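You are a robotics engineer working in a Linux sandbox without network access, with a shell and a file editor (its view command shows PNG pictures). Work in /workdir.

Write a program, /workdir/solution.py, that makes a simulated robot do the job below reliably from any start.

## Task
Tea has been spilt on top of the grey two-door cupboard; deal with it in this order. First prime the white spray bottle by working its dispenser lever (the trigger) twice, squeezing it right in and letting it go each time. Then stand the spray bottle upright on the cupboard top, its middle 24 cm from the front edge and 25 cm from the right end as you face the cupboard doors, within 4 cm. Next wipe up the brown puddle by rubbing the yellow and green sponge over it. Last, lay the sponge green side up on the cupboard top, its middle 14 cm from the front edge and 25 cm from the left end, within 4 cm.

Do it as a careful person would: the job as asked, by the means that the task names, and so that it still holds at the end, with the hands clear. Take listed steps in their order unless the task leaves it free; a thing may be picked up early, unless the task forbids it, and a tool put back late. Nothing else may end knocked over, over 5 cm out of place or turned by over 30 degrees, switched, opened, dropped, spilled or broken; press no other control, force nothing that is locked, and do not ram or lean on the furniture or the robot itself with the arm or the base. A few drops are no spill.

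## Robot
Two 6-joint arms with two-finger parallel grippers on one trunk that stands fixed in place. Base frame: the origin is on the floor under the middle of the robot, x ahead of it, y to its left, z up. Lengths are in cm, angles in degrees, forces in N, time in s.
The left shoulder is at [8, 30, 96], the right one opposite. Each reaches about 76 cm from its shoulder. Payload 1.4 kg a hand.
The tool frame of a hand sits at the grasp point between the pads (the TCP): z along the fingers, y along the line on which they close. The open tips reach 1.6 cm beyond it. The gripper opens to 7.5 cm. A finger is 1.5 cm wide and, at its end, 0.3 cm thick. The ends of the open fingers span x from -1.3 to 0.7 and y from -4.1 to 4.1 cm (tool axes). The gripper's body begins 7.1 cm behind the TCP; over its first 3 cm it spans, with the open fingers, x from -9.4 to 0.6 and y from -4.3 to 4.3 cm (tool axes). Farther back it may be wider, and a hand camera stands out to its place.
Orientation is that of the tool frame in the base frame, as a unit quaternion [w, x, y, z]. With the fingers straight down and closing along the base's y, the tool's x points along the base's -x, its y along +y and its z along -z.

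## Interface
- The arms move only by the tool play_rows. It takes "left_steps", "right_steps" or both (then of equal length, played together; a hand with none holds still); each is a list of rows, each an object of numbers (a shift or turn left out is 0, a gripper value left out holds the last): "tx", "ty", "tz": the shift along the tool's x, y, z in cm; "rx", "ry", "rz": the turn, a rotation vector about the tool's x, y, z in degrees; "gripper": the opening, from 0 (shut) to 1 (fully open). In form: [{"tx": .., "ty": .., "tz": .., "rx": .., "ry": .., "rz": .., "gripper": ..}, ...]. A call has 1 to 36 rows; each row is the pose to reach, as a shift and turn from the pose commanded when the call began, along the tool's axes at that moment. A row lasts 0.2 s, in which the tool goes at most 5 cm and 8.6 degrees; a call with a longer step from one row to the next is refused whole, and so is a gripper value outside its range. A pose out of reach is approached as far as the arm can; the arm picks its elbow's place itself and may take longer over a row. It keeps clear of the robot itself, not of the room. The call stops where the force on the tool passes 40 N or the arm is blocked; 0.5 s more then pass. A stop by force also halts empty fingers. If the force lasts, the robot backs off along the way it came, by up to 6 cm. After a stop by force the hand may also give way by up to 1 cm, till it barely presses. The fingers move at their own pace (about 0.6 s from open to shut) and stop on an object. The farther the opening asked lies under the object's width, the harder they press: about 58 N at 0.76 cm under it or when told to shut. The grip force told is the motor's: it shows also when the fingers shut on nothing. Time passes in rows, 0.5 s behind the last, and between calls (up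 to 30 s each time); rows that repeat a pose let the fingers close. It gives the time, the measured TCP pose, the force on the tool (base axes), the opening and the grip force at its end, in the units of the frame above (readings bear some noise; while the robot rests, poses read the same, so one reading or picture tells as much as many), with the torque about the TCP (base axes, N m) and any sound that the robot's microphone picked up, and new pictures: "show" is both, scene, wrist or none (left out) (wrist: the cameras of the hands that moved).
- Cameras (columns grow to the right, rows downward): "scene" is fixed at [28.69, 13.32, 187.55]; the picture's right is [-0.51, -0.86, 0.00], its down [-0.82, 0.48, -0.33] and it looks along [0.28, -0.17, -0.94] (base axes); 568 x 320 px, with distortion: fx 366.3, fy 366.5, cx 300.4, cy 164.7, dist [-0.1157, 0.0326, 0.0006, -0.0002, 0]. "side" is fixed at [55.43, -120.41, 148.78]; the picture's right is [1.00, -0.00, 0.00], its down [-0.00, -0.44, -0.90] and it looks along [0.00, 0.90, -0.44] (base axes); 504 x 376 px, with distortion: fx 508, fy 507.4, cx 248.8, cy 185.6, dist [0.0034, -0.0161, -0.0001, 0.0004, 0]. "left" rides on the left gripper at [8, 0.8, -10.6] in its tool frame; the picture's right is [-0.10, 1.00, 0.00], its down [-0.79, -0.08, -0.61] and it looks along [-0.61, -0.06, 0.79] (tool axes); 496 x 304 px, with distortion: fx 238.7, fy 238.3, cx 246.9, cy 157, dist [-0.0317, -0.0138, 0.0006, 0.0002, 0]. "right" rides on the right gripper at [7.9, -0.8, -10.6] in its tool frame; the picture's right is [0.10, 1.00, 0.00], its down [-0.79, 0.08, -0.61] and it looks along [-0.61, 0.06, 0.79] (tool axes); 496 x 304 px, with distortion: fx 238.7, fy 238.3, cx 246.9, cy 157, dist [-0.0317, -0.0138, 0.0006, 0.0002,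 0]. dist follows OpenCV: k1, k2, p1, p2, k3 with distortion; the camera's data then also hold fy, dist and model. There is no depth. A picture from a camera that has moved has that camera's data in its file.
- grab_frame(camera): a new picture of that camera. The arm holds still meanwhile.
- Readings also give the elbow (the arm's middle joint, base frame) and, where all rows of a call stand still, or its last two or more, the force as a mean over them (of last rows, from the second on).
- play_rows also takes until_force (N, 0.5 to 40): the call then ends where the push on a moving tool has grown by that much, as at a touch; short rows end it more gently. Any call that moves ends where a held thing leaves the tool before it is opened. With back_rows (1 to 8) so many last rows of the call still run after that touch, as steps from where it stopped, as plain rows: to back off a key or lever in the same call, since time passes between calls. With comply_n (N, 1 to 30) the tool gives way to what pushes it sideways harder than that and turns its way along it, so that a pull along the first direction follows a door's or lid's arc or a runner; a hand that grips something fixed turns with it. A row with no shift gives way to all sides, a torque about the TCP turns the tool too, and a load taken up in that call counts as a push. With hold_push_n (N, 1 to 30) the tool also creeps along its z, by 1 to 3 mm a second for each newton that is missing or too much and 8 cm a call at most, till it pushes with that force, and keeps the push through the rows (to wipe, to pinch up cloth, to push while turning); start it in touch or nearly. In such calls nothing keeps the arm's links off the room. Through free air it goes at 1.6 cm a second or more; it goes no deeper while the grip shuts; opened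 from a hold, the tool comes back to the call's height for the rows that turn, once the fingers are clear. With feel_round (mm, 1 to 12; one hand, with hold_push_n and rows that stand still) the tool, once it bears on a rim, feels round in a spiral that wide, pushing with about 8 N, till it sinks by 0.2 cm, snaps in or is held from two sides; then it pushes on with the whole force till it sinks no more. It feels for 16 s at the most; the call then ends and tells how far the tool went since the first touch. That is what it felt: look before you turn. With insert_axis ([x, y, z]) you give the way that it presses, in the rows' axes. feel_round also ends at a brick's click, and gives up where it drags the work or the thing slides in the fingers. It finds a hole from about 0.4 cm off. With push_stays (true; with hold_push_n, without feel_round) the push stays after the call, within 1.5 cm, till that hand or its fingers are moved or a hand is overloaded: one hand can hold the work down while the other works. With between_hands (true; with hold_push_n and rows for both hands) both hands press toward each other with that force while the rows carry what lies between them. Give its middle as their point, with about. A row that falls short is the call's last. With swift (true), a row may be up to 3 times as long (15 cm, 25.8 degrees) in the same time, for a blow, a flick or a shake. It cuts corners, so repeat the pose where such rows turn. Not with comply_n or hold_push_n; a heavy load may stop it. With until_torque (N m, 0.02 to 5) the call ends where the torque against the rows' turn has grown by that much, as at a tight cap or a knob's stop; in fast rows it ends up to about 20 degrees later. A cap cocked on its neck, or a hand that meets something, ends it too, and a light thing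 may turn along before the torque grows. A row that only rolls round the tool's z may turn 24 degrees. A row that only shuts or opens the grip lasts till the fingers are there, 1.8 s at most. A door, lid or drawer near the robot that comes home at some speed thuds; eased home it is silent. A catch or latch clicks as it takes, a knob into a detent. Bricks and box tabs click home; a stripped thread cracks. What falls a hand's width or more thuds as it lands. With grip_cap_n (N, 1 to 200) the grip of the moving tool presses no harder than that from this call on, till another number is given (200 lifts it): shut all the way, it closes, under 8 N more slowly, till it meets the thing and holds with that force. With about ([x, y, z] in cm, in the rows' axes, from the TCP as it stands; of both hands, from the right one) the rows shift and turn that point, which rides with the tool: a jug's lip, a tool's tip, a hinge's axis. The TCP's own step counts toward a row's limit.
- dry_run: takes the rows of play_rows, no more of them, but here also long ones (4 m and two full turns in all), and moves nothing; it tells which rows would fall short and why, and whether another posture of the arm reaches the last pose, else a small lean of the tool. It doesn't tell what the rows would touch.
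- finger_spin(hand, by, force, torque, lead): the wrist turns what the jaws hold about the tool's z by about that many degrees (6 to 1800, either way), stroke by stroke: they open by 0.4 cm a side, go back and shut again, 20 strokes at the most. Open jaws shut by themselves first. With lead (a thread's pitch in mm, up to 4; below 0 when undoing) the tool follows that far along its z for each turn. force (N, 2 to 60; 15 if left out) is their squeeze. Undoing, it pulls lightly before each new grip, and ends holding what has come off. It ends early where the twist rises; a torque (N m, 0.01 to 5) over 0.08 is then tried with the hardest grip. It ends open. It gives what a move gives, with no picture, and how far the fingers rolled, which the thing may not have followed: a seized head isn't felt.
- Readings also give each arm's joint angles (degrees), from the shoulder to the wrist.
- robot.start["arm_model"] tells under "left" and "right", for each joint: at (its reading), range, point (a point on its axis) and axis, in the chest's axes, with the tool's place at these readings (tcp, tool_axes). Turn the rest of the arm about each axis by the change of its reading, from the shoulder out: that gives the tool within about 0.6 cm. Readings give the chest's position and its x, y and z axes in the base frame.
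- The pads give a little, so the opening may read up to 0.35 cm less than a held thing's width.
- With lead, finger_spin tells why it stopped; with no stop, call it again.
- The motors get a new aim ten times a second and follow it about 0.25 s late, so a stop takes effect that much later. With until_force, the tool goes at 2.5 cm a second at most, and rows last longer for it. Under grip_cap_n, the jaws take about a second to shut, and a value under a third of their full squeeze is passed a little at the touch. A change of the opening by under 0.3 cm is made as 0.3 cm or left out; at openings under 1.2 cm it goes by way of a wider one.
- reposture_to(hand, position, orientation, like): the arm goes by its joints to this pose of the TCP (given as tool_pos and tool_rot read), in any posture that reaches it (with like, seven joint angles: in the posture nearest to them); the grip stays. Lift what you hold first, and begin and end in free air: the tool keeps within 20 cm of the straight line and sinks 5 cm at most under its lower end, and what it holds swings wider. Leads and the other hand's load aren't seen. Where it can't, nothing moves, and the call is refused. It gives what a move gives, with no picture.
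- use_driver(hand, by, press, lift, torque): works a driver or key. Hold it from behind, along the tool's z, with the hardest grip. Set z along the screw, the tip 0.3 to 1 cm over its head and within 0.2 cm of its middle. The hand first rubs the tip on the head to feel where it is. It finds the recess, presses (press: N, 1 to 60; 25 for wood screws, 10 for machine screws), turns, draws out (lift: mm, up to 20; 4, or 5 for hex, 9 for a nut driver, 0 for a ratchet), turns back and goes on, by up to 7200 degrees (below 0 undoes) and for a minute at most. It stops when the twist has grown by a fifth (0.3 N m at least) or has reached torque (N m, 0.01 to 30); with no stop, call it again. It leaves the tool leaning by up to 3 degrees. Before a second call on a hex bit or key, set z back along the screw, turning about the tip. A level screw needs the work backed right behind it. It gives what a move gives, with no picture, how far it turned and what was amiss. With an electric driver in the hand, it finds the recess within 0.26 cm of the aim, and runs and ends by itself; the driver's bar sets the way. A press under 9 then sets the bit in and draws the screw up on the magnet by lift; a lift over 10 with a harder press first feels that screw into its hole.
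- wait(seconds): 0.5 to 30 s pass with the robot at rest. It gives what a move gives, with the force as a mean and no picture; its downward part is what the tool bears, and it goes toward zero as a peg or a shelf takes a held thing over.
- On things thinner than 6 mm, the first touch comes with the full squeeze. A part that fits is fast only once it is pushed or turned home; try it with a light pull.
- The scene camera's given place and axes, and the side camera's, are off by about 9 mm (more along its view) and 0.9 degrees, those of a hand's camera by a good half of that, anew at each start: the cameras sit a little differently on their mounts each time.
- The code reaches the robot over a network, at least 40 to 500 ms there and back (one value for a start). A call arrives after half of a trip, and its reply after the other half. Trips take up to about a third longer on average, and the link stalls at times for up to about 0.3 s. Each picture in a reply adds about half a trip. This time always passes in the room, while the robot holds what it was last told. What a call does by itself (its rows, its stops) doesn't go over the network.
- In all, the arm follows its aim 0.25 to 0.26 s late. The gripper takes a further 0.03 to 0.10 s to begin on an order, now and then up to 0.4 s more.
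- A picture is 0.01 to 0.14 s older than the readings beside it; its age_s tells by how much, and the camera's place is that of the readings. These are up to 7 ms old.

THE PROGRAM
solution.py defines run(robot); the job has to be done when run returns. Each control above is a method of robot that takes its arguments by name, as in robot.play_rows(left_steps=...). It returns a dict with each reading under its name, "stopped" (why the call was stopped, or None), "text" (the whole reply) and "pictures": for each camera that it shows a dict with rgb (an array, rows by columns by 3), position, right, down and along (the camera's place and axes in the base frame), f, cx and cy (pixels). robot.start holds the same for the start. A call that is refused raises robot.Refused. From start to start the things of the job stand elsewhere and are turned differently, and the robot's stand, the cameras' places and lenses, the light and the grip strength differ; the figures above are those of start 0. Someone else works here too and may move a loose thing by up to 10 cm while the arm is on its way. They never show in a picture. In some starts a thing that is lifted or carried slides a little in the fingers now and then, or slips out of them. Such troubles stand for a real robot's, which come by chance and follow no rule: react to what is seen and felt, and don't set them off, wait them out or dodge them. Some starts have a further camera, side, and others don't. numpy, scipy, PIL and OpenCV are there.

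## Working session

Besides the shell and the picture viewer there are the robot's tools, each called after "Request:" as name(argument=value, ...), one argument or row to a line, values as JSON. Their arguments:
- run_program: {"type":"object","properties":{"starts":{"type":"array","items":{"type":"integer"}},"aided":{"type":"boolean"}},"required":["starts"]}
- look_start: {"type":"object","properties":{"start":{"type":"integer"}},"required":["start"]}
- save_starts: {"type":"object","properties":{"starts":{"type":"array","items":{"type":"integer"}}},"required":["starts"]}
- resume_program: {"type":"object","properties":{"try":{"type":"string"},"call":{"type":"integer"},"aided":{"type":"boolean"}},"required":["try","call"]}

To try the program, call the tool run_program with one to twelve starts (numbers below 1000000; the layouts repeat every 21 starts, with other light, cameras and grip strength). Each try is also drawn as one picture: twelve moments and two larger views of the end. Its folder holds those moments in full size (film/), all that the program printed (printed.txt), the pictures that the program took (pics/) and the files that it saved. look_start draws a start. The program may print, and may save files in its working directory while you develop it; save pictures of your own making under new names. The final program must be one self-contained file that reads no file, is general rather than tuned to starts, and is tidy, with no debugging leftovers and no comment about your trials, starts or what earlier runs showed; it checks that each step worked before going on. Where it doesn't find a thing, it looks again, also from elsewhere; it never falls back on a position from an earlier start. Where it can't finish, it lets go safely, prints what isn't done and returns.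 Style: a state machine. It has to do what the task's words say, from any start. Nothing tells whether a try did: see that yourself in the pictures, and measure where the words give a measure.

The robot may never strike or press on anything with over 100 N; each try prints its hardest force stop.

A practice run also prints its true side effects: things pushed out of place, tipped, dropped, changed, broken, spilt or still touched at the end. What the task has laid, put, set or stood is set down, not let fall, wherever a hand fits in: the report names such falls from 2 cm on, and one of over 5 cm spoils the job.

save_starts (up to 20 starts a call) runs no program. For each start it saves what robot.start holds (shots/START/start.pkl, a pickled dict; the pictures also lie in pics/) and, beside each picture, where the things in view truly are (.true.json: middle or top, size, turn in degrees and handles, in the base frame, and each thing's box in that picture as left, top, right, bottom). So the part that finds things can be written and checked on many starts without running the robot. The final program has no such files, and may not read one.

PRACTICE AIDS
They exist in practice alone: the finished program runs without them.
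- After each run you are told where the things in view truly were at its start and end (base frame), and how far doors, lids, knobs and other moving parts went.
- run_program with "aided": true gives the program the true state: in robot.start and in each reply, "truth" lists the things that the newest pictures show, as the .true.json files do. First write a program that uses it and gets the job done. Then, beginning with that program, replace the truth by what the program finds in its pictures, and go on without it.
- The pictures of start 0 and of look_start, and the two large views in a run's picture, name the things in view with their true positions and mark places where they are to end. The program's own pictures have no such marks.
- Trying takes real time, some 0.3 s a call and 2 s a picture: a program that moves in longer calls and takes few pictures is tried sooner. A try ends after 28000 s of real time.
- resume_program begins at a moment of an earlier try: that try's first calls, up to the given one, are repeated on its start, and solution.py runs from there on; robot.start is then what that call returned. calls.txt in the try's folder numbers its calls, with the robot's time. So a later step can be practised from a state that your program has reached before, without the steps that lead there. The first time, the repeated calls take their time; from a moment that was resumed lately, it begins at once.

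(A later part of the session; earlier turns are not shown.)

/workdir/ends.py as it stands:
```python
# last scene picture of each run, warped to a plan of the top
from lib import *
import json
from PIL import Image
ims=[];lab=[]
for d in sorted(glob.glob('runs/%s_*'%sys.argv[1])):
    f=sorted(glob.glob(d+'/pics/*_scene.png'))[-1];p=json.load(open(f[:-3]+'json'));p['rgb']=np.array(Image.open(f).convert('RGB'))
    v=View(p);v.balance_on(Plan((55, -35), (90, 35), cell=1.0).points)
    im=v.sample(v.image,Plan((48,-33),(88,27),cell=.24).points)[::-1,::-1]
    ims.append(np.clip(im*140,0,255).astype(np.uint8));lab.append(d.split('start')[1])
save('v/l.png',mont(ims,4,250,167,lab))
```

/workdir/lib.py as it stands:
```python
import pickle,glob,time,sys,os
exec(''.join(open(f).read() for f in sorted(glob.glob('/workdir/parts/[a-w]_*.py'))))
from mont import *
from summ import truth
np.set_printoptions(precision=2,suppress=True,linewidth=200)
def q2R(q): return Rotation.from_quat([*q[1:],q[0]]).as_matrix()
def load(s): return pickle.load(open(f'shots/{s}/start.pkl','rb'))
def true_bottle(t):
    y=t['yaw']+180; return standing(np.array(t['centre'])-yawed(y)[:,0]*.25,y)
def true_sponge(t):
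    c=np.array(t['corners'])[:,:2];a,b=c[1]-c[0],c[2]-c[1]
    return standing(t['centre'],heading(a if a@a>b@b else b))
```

Request:
run_program(
  starts=[41,203,317,4242,5551,16384,27183,31416,141421,577215,662607,999331],
  aided=false,
)

```text
start 41: the program ran to its end; ended at 441 s after 297 calls; force stops 0; side effects: none; picture: runs/026_start41/film.png
truly, at the start (base frame, cm): spray bottle trigger middle [58.0, 20.7, 102.5], turned to -0.0 degrees (shut 0.0, open 20.0); spray bottle middle [59.5, 17.3, 93.5], turned -66.0 degrees; supply cupboard top top [74.8, 0.0, 80.0], turned -90.0 degrees; sponge middle [58.3, -25.9, 81.6]; mug middle [83.0, -33.0, 84.7], turned 180.0 degrees
truly, at the end (base frame, cm): spray bottle trigger middle [80.4, -11.2, 102.5], turned to -0.0 degrees (shut 0.0, open 20.0); spray bottle middle [80.6, -14.9, 93.5], turned -87.0 degrees; supply cupboard top top [74.8, 0.0, 80.0], turned -90.0 degrees; sponge middle [69.7, 14.6, 81.6]
truly, parts that move: spray bottle trigger turns from 0 (shut) to 20 (open) degrees: -0 at the start, -0 to 20 on the way, -0 at the end; right supply cupboard door turns from 0 (shut) to 108 (open) degrees: 0 at the start, 0 to 0 on the way, 0 at the end; left supply cupboard door turns from 0 (shut) to 108 (open) degrees: 0 at the start, 0 to 0 on the way, 0 at the end

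start 203: the program ran to its end; ended at 360 s after 257 calls; force stops 0; side effects: none; picture: runs/026_start203/film.png
truly, at the start (base frame, cm): spray bottle trigger middle [58.9, 17.6, 102.5], turned to -0.0 degrees (shut 0.0, open 20.0); spray bottle middle [55.2, 17.1, 93.5], turned -173.0 degrees; supply cupboard top top [69.8, 0.0, 80.0], turned -90.0 degrees; sponge middle [57.1, -14.8, 81.6]; mug middle [78.0, -33.0, 84.7], turned 180.0 degrees; filled water bottle middle [82.8, 35.0, 91.0], turned -180.0 degrees
truly, at the end (base frame, cm): spray bottle trigger middle [78.5, -13.9, 102.5], turned to -0.0 degrees (shut 0.0, open 20.0); spray bottle middle [74.9, -14.7, 93.5], turned -167.0 degrees; supply cupboard top top [69.8, 0.0, 80.0], turned -90.0 degrees; sponge middle [64.1, 14.2, 81.6]; bottle cap middle [82.8, 35.0, 101.6], turned 180.0 degrees; mug middle [78.0, -33.0, 84.7], turned 180.0 degrees; filled water bottle middle [82.8, 35.0, 91.0], turned -180.0 degrees
truly, parts that move: spray bottle trigger turns from 0 (shut) to 20 (open) degrees: -0 at the start, -0 to 20 on the way, -0 at the end; right supply cupboard door turns from 0 (shut) to 108 (open) degrees: 0 at the start, 0 to 0 on the way, 0 at the end; left supply cupboard door turns from 0 (shut) to 108 (open) degrees: 0 at the start, 0 to 0 on the way, 0 at the end

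start 317: the program ran to its end; ended at 282 s after 206 calls; force stops 0; side effects: none; picture: runs/026_start317/film.png
truly, at the start (base frame, cm): spray bottle trigger middle [57.0, 10.3, 102.5], turned to -0.0 degrees (shut 0.0, open 20.0); spray bottle middle [58.8, 7.1, 93.5], turned -61.0 degrees; supply cupboard top top [69.8, -10.0, 80.0], turned -90.0 degrees; sponge middle [53.3, -26.7, 81.6]; mug middle [78.0, -43.0, 84.7], turned 180.0 degrees; filled water bottle middle [82.8, 25.0, 91.0], turned -180.0 degrees
truly, at the end (base frame, cm): spray bottle trigger middle [75.8, -20.1, 102.5], turned to -0.0 degrees (shut 0.0, open 20.0); spray bottle middle [75.1, -23.6, 93.5], turned -101.0 degrees; supply cupboard top top [69.8, -10.0, 80.0], turned -90.0 degrees; sponge middle [64.3, 3.8, 81.6]; bottle cap middle [82.8, 25.0, 101.6], turned 180.0 degrees
truly, parts that move: spray bottle trigger turns from 0 (shut) to 20 (open) degrees: -0 at the start, -0 to 20 on the way, -0 at the end; right supply cupboard door turns from 0 (shut) to 108 (open) degrees: 0 at the start, 0 to 0 on the way, 0 at the end; left supply cupboard door turns from 0 (shut) to 108 (open) degrees: 0 at the start, 0 to 0 on the way, 0 at the end

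start 4242: the program ran to its end; ended at 266 s after 194 calls; force stops 0; side effects: none; picture: runs/026_start4242/film.png
truly, at the start (base frame, cm): spray bottle trigger middle [62.1, 21.5, 102.5], turned to -0.0 degrees (shut 0.0, open 20.0); spray bottle middle [60.2, 18.3, 93.5], turned -121.0 degrees; supply cupboard top top [69.8, 0.0, 80.0], turned -90.0 degrees; sponge middle [60.3, -21.6, 81.6]; mug middle [78.0, -33.0, 84.7], turned 180.0 degrees; filled water bottle middle [82.8, 35.0, 91.0], turned -180.0 degrees
truly, at the end (base frame, cm): spray bottle trigger middle [77.1, -17.0, 102.5], turned to -0.0 degrees (shut 0.0, open 20.0); spray bottle middle [73.5, -16.8, 93.5], turned 177.0 degrees; supply cupboard top top [69.8, 0.0, 80.0], turned -90.0 degrees; sponge middle [64.2, 14.5, 81.6]; bottle cap middle [82.8, 35.0, 101.6], turned 180.0 degrees; mug middle [78.0, -33.0, 84.7], turned 180.0 degrees; filled water bottle middle [82.8, 35.0, 91.0], turned -180.0 degrees
truly, parts that move: spray bottle trigger turns from 0 (shut) to 20 (open) degrees: -0 at the start, -0 to 20 on the way, -0 at the end; right supply cupboard door turns from 0 (shut) to 108 (open) degrees: 0 at the start, 0 to 0 on the way, 0 at the end; left supply cupboard door turns from 0 (shut) to 108 (open) degrees: 0 at the start, 0 to 0 on the way, 0 at the end

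start 5551: the program ran to its end; ended at 305 s after 209 calls; force stops 0; side effects: none; picture: runs/026_start5551/film.png
truly, at the start (base frame, cm): spray bottle trigger middle [57.9, 7.4, 102.5], turned to -0.0 degrees (shut 0.0, open 20.0); spray bottle middle [59.0, 10.9, 93.5], turned 72.0 degrees; supply cupboard top top [69.8, -5.0, 80.0], turned -90.0 degrees; sponge middle [61.1, -19.8, 81.6]; mug middle [78.0, -38.0, 84.7], turned 180.0 degrees; filled water bottle middle [82.8, 30.0, 91.0], turned -180.0 degrees
truly, at the end (base frame, cm): spray bottle trigger middle [72.0, -20.5, 102.5], turned to -0.0 degrees (shut 0.0, open 20.0); spray bottle middle [75.6, -20.3, 93.5], turned 4.0 degrees; supply cupboard top top [69.8, -5.0, 80.0], turned -90.0 degrees; sponge middle [64.4, 10.2, 81.6]; bottle cap middle [82.8, 30.0, 101.6], turned 180.0 degrees
truly, parts that move: spray bottle trigger turns from 0 (shut) to 20 (open) degrees: -0 at the start, -0 to 20 on the way, -0 at the end; right supply cupboard door turns from 0 (shut) to 108 (open) degrees: 0 at the start, 0 to 0 on the way, 0 at the end; left supply cupboard door turns from 0 (shut) to 108 (open) degrees: 0 at the start, 0 to 0 on the way, 0 at the end

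start 16384: the program ran to its end; ended at 273 s after 207 calls; force stops 0; side effects: none; picture: runs/026_start16384/film.png
truly, at the start (base frame, cm): spray bottle trigger middle [64.9, 17.5, 102.5], turned to -0.0 degrees (shut 0.0, open 20.0); spray bottle middle [62.4, 14.9, 93.5], turned -134.0 degrees; supply cupboard top top [74.8, 0.0, 80.0], turned -90.0 degrees; sponge middle [62.1, -20.2, 81.6]; mug middle [83.0, -33.0, 84.7], turned 180.0 degrees
truly, at the end (base frame, cm): spray bottle trigger middle [82.9, -13.3, 102.5], turned to -0.0 degrees (shut 0.0, open 20.0); spray bottle middle [79.4, -14.3, 93.5], turned -165.0 degrees; supply cupboard top top [74.8, 0.0, 80.0], turned -90.0 degrees; sponge middle [69.5, 14.6, 81.6]
truly, parts that move: spray bottle trigger turns from 0 (shut) to 20 (open) degrees: -0 at the start, -0 to 20 on the way, -0 at the end; right supply cupboard door turns from 0 (shut) to 108 (open) degrees: 0 at the start, 0 to 0 on the way, 0 at the end; left supply cupboard door turns from 0 (shut) to 108 (open) degrees: 0 at the start, 0 to 0 on the way, 0 at the end

start 27183: the program ran to its end; ended at 348 s after 194 calls; force stops 0; side effects: none; picture: runs/026_start27183/film.png
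truly, at the start (base frame, cm): spray bottle middle [60.3, 13.3, 93.5], turned -98.0 degrees; supply cupboard top top [69.8, -5.0, 80.0], turned -90.0 degrees; sponge middle [60.1, -25.7, 81.6]; mug middle [78.0, -38.0, 84.7], turned 180.0 degrees; filled water bottle middle [82.8, 30.0, 91.0], turned -180.0 degrees
truly, at the end (base frame, cm): spray bottle trigger middle [73.4, -15.5, 102.5], turned to -0.0 degrees (shut 0.0, open 20.0); spray bottle middle [73.5, -19.2, 93.5], turned -88.0 degrees; supply cupboard top top [69.8, -5.0, 80.0], turned -90.0 degrees; sponge middle [64.5, 9.7, 81.6]; bottle cap middle [82.8, 30.0, 101.6], turned 180.0 degrees; mug middle [78.0, -38.0, 84.7], turned 180.0 degrees
truly, parts that move: spray bottle trigger turns from 0 (shut) to 20 (open) degrees: -0 at the start, -0 to 20 on the way, -0 at the end; right supply cupboard door turns from 0 (shut) to 108 (open) degrees: 0 at the start, 0 to 0 on the way, 0 at the end; left supply cupboard door turns from 0 (shut) to 108 (open) degrees: 0 at the start, 0 to 0 on the way, 0 at the end

start 31416: the program ran to its end; ended at 378 s after 263 calls; force stops 0; side effects: none; picture: runs/026_start31416/film.png
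truly, at the start (base frame, cm): spray bottle trigger middle [62.1, 21.5, 102.5], turned to -0.0 degrees (shut 0.0, open 20.0); spray bottle middle [60.2, 18.3, 93.5], turned -121.0 degrees; supply cupboard top top [69.8, 0.0, 80.0], turned -90.0 degrees; sponge middle [60.3, -21.6, 81.6]; mug middle [78.0, -33.0, 84.7], turned 180.0 degrees; filled water bottle middle [82.8, 35.0, 91.0], turned -180.0 degrees
truly, at the end (base frame, cm): spray bottle trigger middle [77.6, -15.6, 102.5], turned to -0.0 degrees (shut 0.0, open 20.0); spray bottle middle [73.9, -15.4, 93.5], turned 177.0 degrees; supply cupboard top top [69.8, 0.0, 80.0], turned -90.0 degrees; sponge middle [64.5, 14.4, 81.6]; bottle cap middle [82.8, 35.0, 101.6], turned 180.0 degrees; filled water bottle middle [82.8, 35.0, 91.0], turned -180.0 degrees; mug middle [78.0, -33.0, 84.7], turned 180.0 degrees
truly, parts that move: spray bottle trigger turns from 0 (shut) to 20 (open) degrees: -0 at the start, -0 to 20 on the way, -0 at the end; right supply cupboard door turns from 0 (shut) to 108 (open) degrees: 0 at the start, 0 to 0 on the way, 0 at the end; left supply cupboard door turns from 0 (shut) to 108 (open) degrees: 0 at the start, 0 to 0 on the way, 0 at the end

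start 141421: the program ran to its end; ended at 351 s after 221 calls; force stops 0; side effects: none; picture: runs/026_start141421/film.png
truly, at the start (base frame, cm): spray bottle trigger middle [57.9, 7.4, 102.5], turned to -0.0 degrees (shut 0.0, open 20.0); spray bottle middle [59.0, 10.9, 93.5], turned 72.0 degrees; supply cupboard top top [69.8, -5.0, 80.0], turned -90.0 degrees; sponge middle [61.1, -19.8, 81.6]; mug middle [78.0, -38.0, 84.7], turned 180.0 degrees; filled water bottle middle [82.8, 30.0, 91.0], turned -180.0 degrees
truly, at the end (base frame, cm): spray bottle trigger middle [70.4, -19.8, 102.5], turned to -0.0 degrees (shut 0.0, open 20.0); spray bottle middle [74.0, -19.7, 93.5], turned 3.0 degrees; supply cupboard top top [69.8, -5.0, 80.0], turned -90.0 degrees; sponge middle [64.6, 10.3, 81.6]; bottle cap middle [82.8, 30.0, 101.6], turned 180.0 degrees
truly, parts that move: spray bottle trigger turns from 0 (shut) to 20 (open) degrees: -0 at the start, -0 to 20 on the way, -0 at the end; right supply cupboard door turns from 0 (shut) to 108 (open) degrees: 0 at the start, 0 to 0 on the way, 0 at the end; left supply cupboard door turns from 0 (shut) to 108 (open) degrees: 0 at the start, 0 to 0 on the way, 0 at the end

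start 577215: the program ran to its end; ended at 263 s after 198 calls; force stops 0; side effects: none; picture: runs/026_start577215/film.png
truly, at the start (base frame, cm): spray bottle trigger middle [60.8, 17.0, 102.5], turned to -0.0 degrees (shut 0.0, open 20.0); spray bottle middle [60.3, 13.3, 93.5], turned -98.0 degrees; supply cupboard top top [69.8, -5.0, 80.0], turned -90.0 degrees; sponge middle [60.1, -25.7, 81.6]; mug middle [78.0, -38.0, 84.7], turned 180.0 degrees; filled water bottle middle [82.8, 30.0, 91.0], turned -180.0 degrees
truly, at the end (base frame, cm): spray bottle trigger middle [73.9, -15.1, 102.5], turned to -0.0 degrees (shut 0.0, open 20.0); spray bottle middle [74.1, -18.7, 93.5], turned -87.0 degrees; supply cupboard top top [69.8, -5.0, 80.0], turned -90.0 degrees; sponge middle [64.3, 9.1, 81.6]; bottle cap middle [82.8, 30.0, 101.6], turned 180.0 degrees; mug middle [78.0, -38.0, 84.7], turned 180.0 degrees
truly, parts that move: spray bottle trigger turns from 0 (shut) to 20 (open) degrees: -0 at the start, -0 to 20 on the way, -0 at the end; right supply cupboard door turns from 0 (shut) to 108 (open) degrees: 0 at the start, 0 to 0 on the way, 0 at the end; left supply cupboard door turns from 0 (shut) to 108 (open) degrees: 0 at the start, 0 to 0 on the way, 0 at the end

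start 662607: the program ran to its end; ended at 317 s after 203 calls; force stops 0; side effects: none; picture: runs/026_start662607/film.png
truly, at the start (base frame, cm): spray bottle trigger middle [64.1, 16.9, 102.5], turned to -0.0 degrees (shut 0.0, open 20.0); spray bottle middle [60.7, 15.5, 93.5], turned -157.0 degrees; supply cupboard top top [69.8, 0.0, 80.0], turned -90.0 degrees; sponge middle [64.3, -27.2, 81.6]; mug middle [78.0, -33.0, 84.7], turned 180.0 degrees; filled water bottle middle [82.8, 35.0, 91.0], turned -180.0 degrees
truly, at the end (base frame, cm): spray bottle trigger middle [78.4, -15.2, 102.5], turned to -0.0 degrees (shut 0.0, open 20.0); spray bottle middle [74.7, -15.2, 93.5], turned 180.0 degrees; supply cupboard top top [69.8, 0.0, 80.0], turned -90.0 degrees; sponge middle [63.8, 14.5, 81.6]; bottle cap middle [82.8, 35.0, 101.6], turned 180.0 degrees; filled water bottle middle [82.8, 35.0, 91.0], turned -180.0 degrees
truly, parts that move: spray bottle trigger turns from 0 (shut) to 20 (open) degrees: -0 at the start, -0 to 20 on the way, -0 at the end; right supply cupboard door turns from 0 (shut) to 108 (open) degrees: 0 at the start, 0 to 0 on the way, 0 at the end; left supply cupboard door turns from 0 (shut) to 108 (open) degrees: 0 at the start, 0 to 0 on the way, 0 at the end

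start 999331: the program ran to its end; ended at 339 s after 260 calls; force stops 0; side effects: none; picture: runs/026_start999331/film.png
truly, at the start (base frame, cm): spray bottle trigger middle [64.9, 17.5, 102.5], turned to -0.0 degrees (shut 0.0, open 20.0); spray bottle middle [62.4, 14.9, 93.5], turned -134.0 degrees; supply cupboard top top [74.8, 0.0, 80.0], turned -90.0 degrees; sponge middle [62.1, -20.2, 81.6]; mug middle [83.0, -33.0, 84.7], turned 180.0 degrees
truly, at the end (base frame, cm): spray bottle trigger middle [82.2, -14.8, 102.5], turned to -0.0 degrees (shut 0.0, open 20.0); spray bottle middle [78.8, -16.1, 93.5], turned -159.0 degrees; supply cupboard top top [74.8, 0.0, 80.0], turned -90.0 degrees; sponge middle [69.6, 14.6, 81.6]
truly, parts that move: spray bottle trigger turns from 0 (shut) to 20 (open) degrees: -0 at the start, -0 to 20 on the way, -0 at the end; right supply cupboard door turns from 0 (shut) to 108 (open) degrees: 0 at the start, 0 to 0 on the way, 0 at the end; left supply cupboard door turns from 0 (shut) to 108 (open) degrees: 0 at the start, 0 to 0 on the way, 0 at the end
```

```bash
cd /workdir && grep -n "TOP_" parts/c_models.py parts/d_find.py | head -5; python - <<'E'
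import numpy as np
R={41:((74.8,0),(80.6,-14.9),(69.7,14.6)),203:((69.8,0),(74.9,-14.7),(64.1,14.2)),317:((69.8,-10),(75.1,-23.6),(64.3,3.8)),4242:((69.8,0),(73.5,-16.8),(64.2,14.5)),5551:((69.8,-5),(75.6,-20.3),(64.4,10.2)),16384:((74.8,0),(79.4,-14.3),(69.5,14.6)),27183:((69.8,-5),(73.5,-19.2),(64.5,9.7)),31416:((69.8,0),(73.9,-15.4),(64.5,14.4)),141421:((69.8,-5),(74.0,-19.7),(64.6,10.3)),577215:((69.8,-5),(74.1,-18.7),(64.3,9.1)),662607:((69.8,0),(74.7,-15.2),(63.8,14.5)),999331:((74.8,0),(78.8,-16.1),(69.6,14.6))}
for s,(t,b,p) in R.items():
    t=np.array(t);print(s,round(np.linalg.norm(t+[-19+24,-40+25]-b),1),round(np.linalg.norm(t+[-19+14,40-25]-p),1))
E
for d in runs/026_*; do echo $d printed=$(wc -c < $d/printed.txt) clicks=$(grep -c -i click $d/calls.txt) thud=$(grep -c -i thud $d/calls.txt) side=$(ls $d/pics | grep -c side.png); done; cat runs/026_start41/printed.txt; head -5 runs/026_start41/calls.txt; python ends.py 026
```

```text
parts/d_find.py:6:    def __init__(self, low, high, z=TOP_Z, cell=0.25):
parts/d_find.py:20:        own = np.float32([[0, 0], [0, TOP_LENGTH], [TOP_DEPTH, TOP_LENGTH], [TOP_DEPTH, 0]])
parts/d_find.py:26:        return np.array([x / w, y / w, TOP_Z])
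parts/d_find.py:32:        return np.minimum(own, [TOP_DEPTH, TOP_LENGTH] - own).min(axis=-1)
parts/d_find.py:34:    def plan(self, z=TOP_Z):
41 0.8 0.4
203 0.3 1.1
317 1.4 1.3
4242 2.2 0.8
5551 0.9 0.4
16384 0.8 0.5
27183 1.5 0.4
31416 1.0 0.7
141421 0.9 0.4
577215 1.5 1.0
662607 0.2 1.1
999331 1.5 0.4
runs/026_start141421 printed=0 clicks=0 thud=0 side=1
runs/026_start16384 printed=0 clicks=0 thud=0 side=1
runs/026_start203 printed=0 clicks=0 thud=0 side=1
runs/026_start27183 printed=0 clicks=0 thud=0 side=1
runs/026_start31416 printed=0 clicks=0 thud=0 side=1
runs/026_start317 printed=0 clicks=0 thud=0 side=1
runs/026_start41 printed=0 clicks=0 thud=0 side=1
runs/026_start4242 printed=0 clicks=0 thud=0 side=1
runs/026_start5551 printed=0 clicks=0 thud=0 side=1
runs/026_start577215 printed=0 clicks=0 thud=0 side=1
runs/026_start662607 printed=0 clicks=0 thud=0 side=1
runs/026_start999331 printed=0 clicks=0 thud=0 side=1
1 3.9 s play_rows
2 4.0 s grab_frame
3 8.1 s play_rows
4 8.3 s grab_frame
5 8.6 s grab_frame
```

View /workdir/v/l.png

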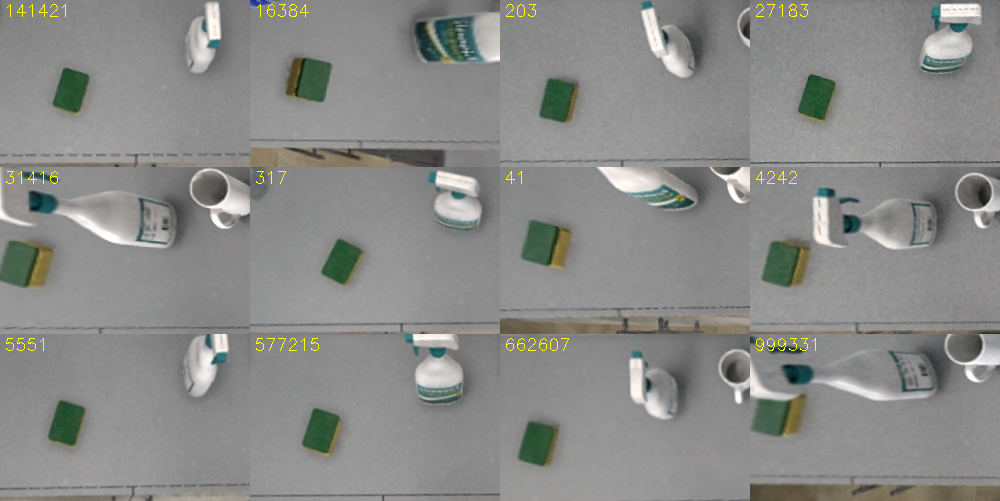

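View /workdir/runs/026_start41/film.png

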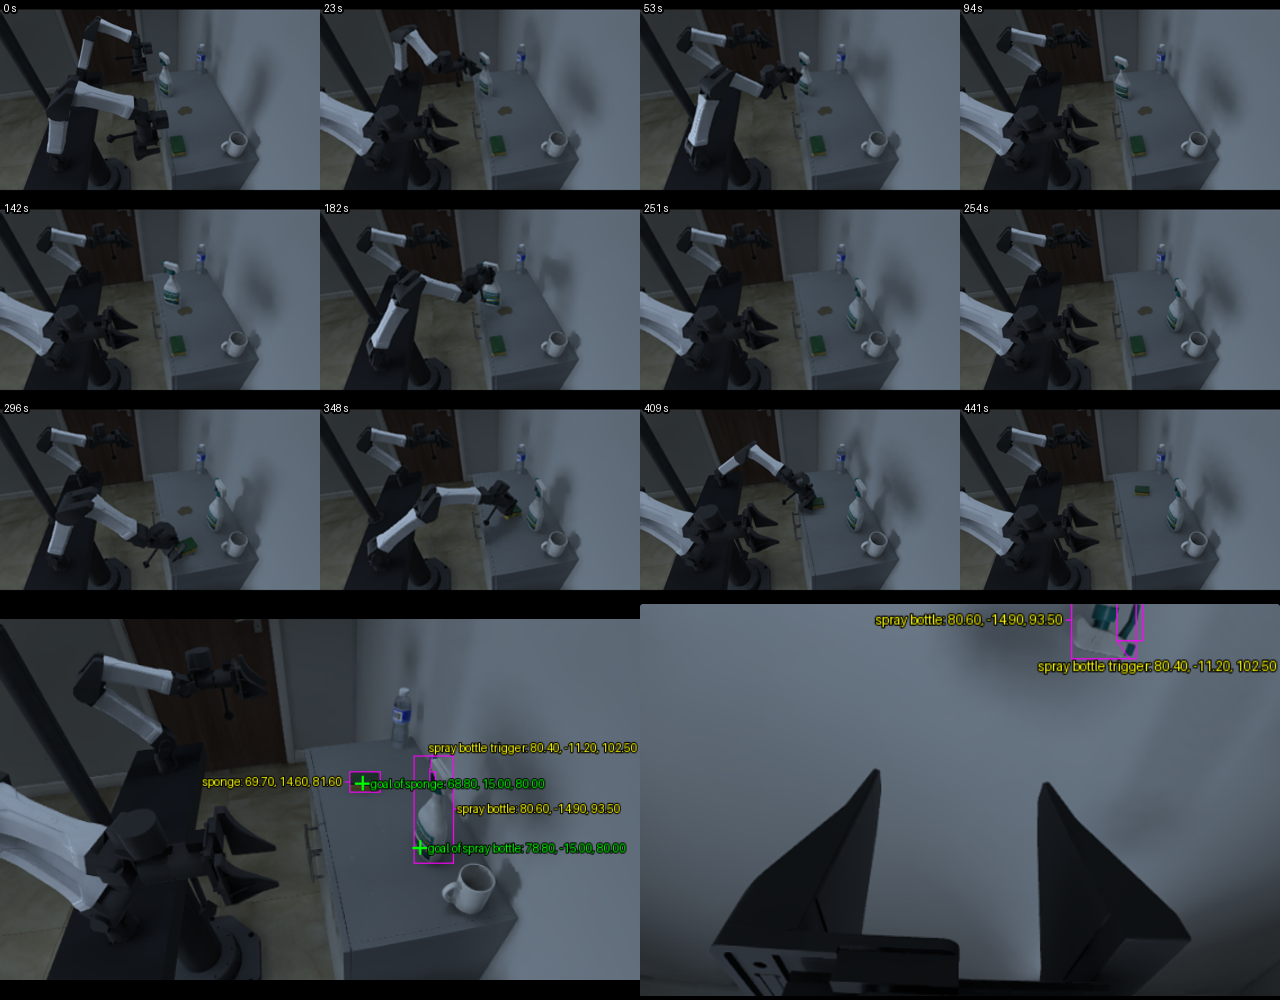

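```bash
cd /workdir && grep -n "^TOP_" solution.py; python - <<'E'
import numpy as np
from PIL import Image
R={41:((74.8,0),(80.6,-14.9),(69.7,14.6)),203:((69.8,0),(74.9,-14.7),(64.1,14.2)),317:((69.8,-10),(75.1,-23.6),(64.3,3.8)),4242:((69.8,0),(73.5,-16.8),(64.2,14.5)),5551:((69.8,-5),(75.6,-20.3),(64.4,10.2)),16384:((74.8,0),(79.4,-14.3),(69.5,14.6)),27183:((69.8,-5),(73.5,-19.2),(64.5,9.7)),31416:((69.8,0),(73.9,-15.4),(64.5,14.4)),141421:((69.8,-5),(74.0,-19.7),(64.6,10.3)),577215:((69.8,-5),(74.1,-18.7),(64.3,9.1)),662607:((69.8,0),(74.7,-15.2),(63.8,14.5)),999331:((74.8,0),(78.8,-16.1),(69.6,14.6))}
for s,(t,b,p) in R.items():
    t=np.array(t);print(s,round(np.linalg.norm(t+[4,-15]-b),1),round(np.linalg.norm(t+[-6,15]-p),1))
E
cat seq.py
```

```text
19:TOP_Z = 80.0
20:TOP_DEPTH, TOP_LENGTH = 40.0, 80.0
41 1.8 1.0
203 1.1 0.9
317 1.9 1.3
4242 1.8 0.6
5551 1.8 0.6
16384 0.9 0.8
27183 0.9 0.8
31416 0.4 0.9
141421 0.4 0.9
577215 1.3 1.0
662607 0.9 0.5
999331 1.1 0.9
from lib import *
import json
from PIL import Image
for d in sys.argv[1:]:
    top=None;last=None;o=''
    for f in sorted(glob.glob('runs/'+d+'/pics/*_scene.png'))[1:]:
        p=json.load(open(f[:-3]+'json'));p['rgb']=np.array(Image.open(f).convert('RGB'))
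        v=View(p);v.balance_on(Plan((55, -35), (90, 35), cell=1.0).points);top=top or find_top([v])
        s=' '.join(k+('(%.0f %.0f y%.0f)'%(*x.p[:2],wrap(x.yaw,m)) if x else '-') for k,x,m in (('B',find_bottle(v,top),360),('S',find_sponge(v,top),180)))
        n=int(os.path.basename(f)[:3])
        if last is None or n>last+2: o+='%d:%s  '%(n,s)
        last=n
    print(d,o)
```

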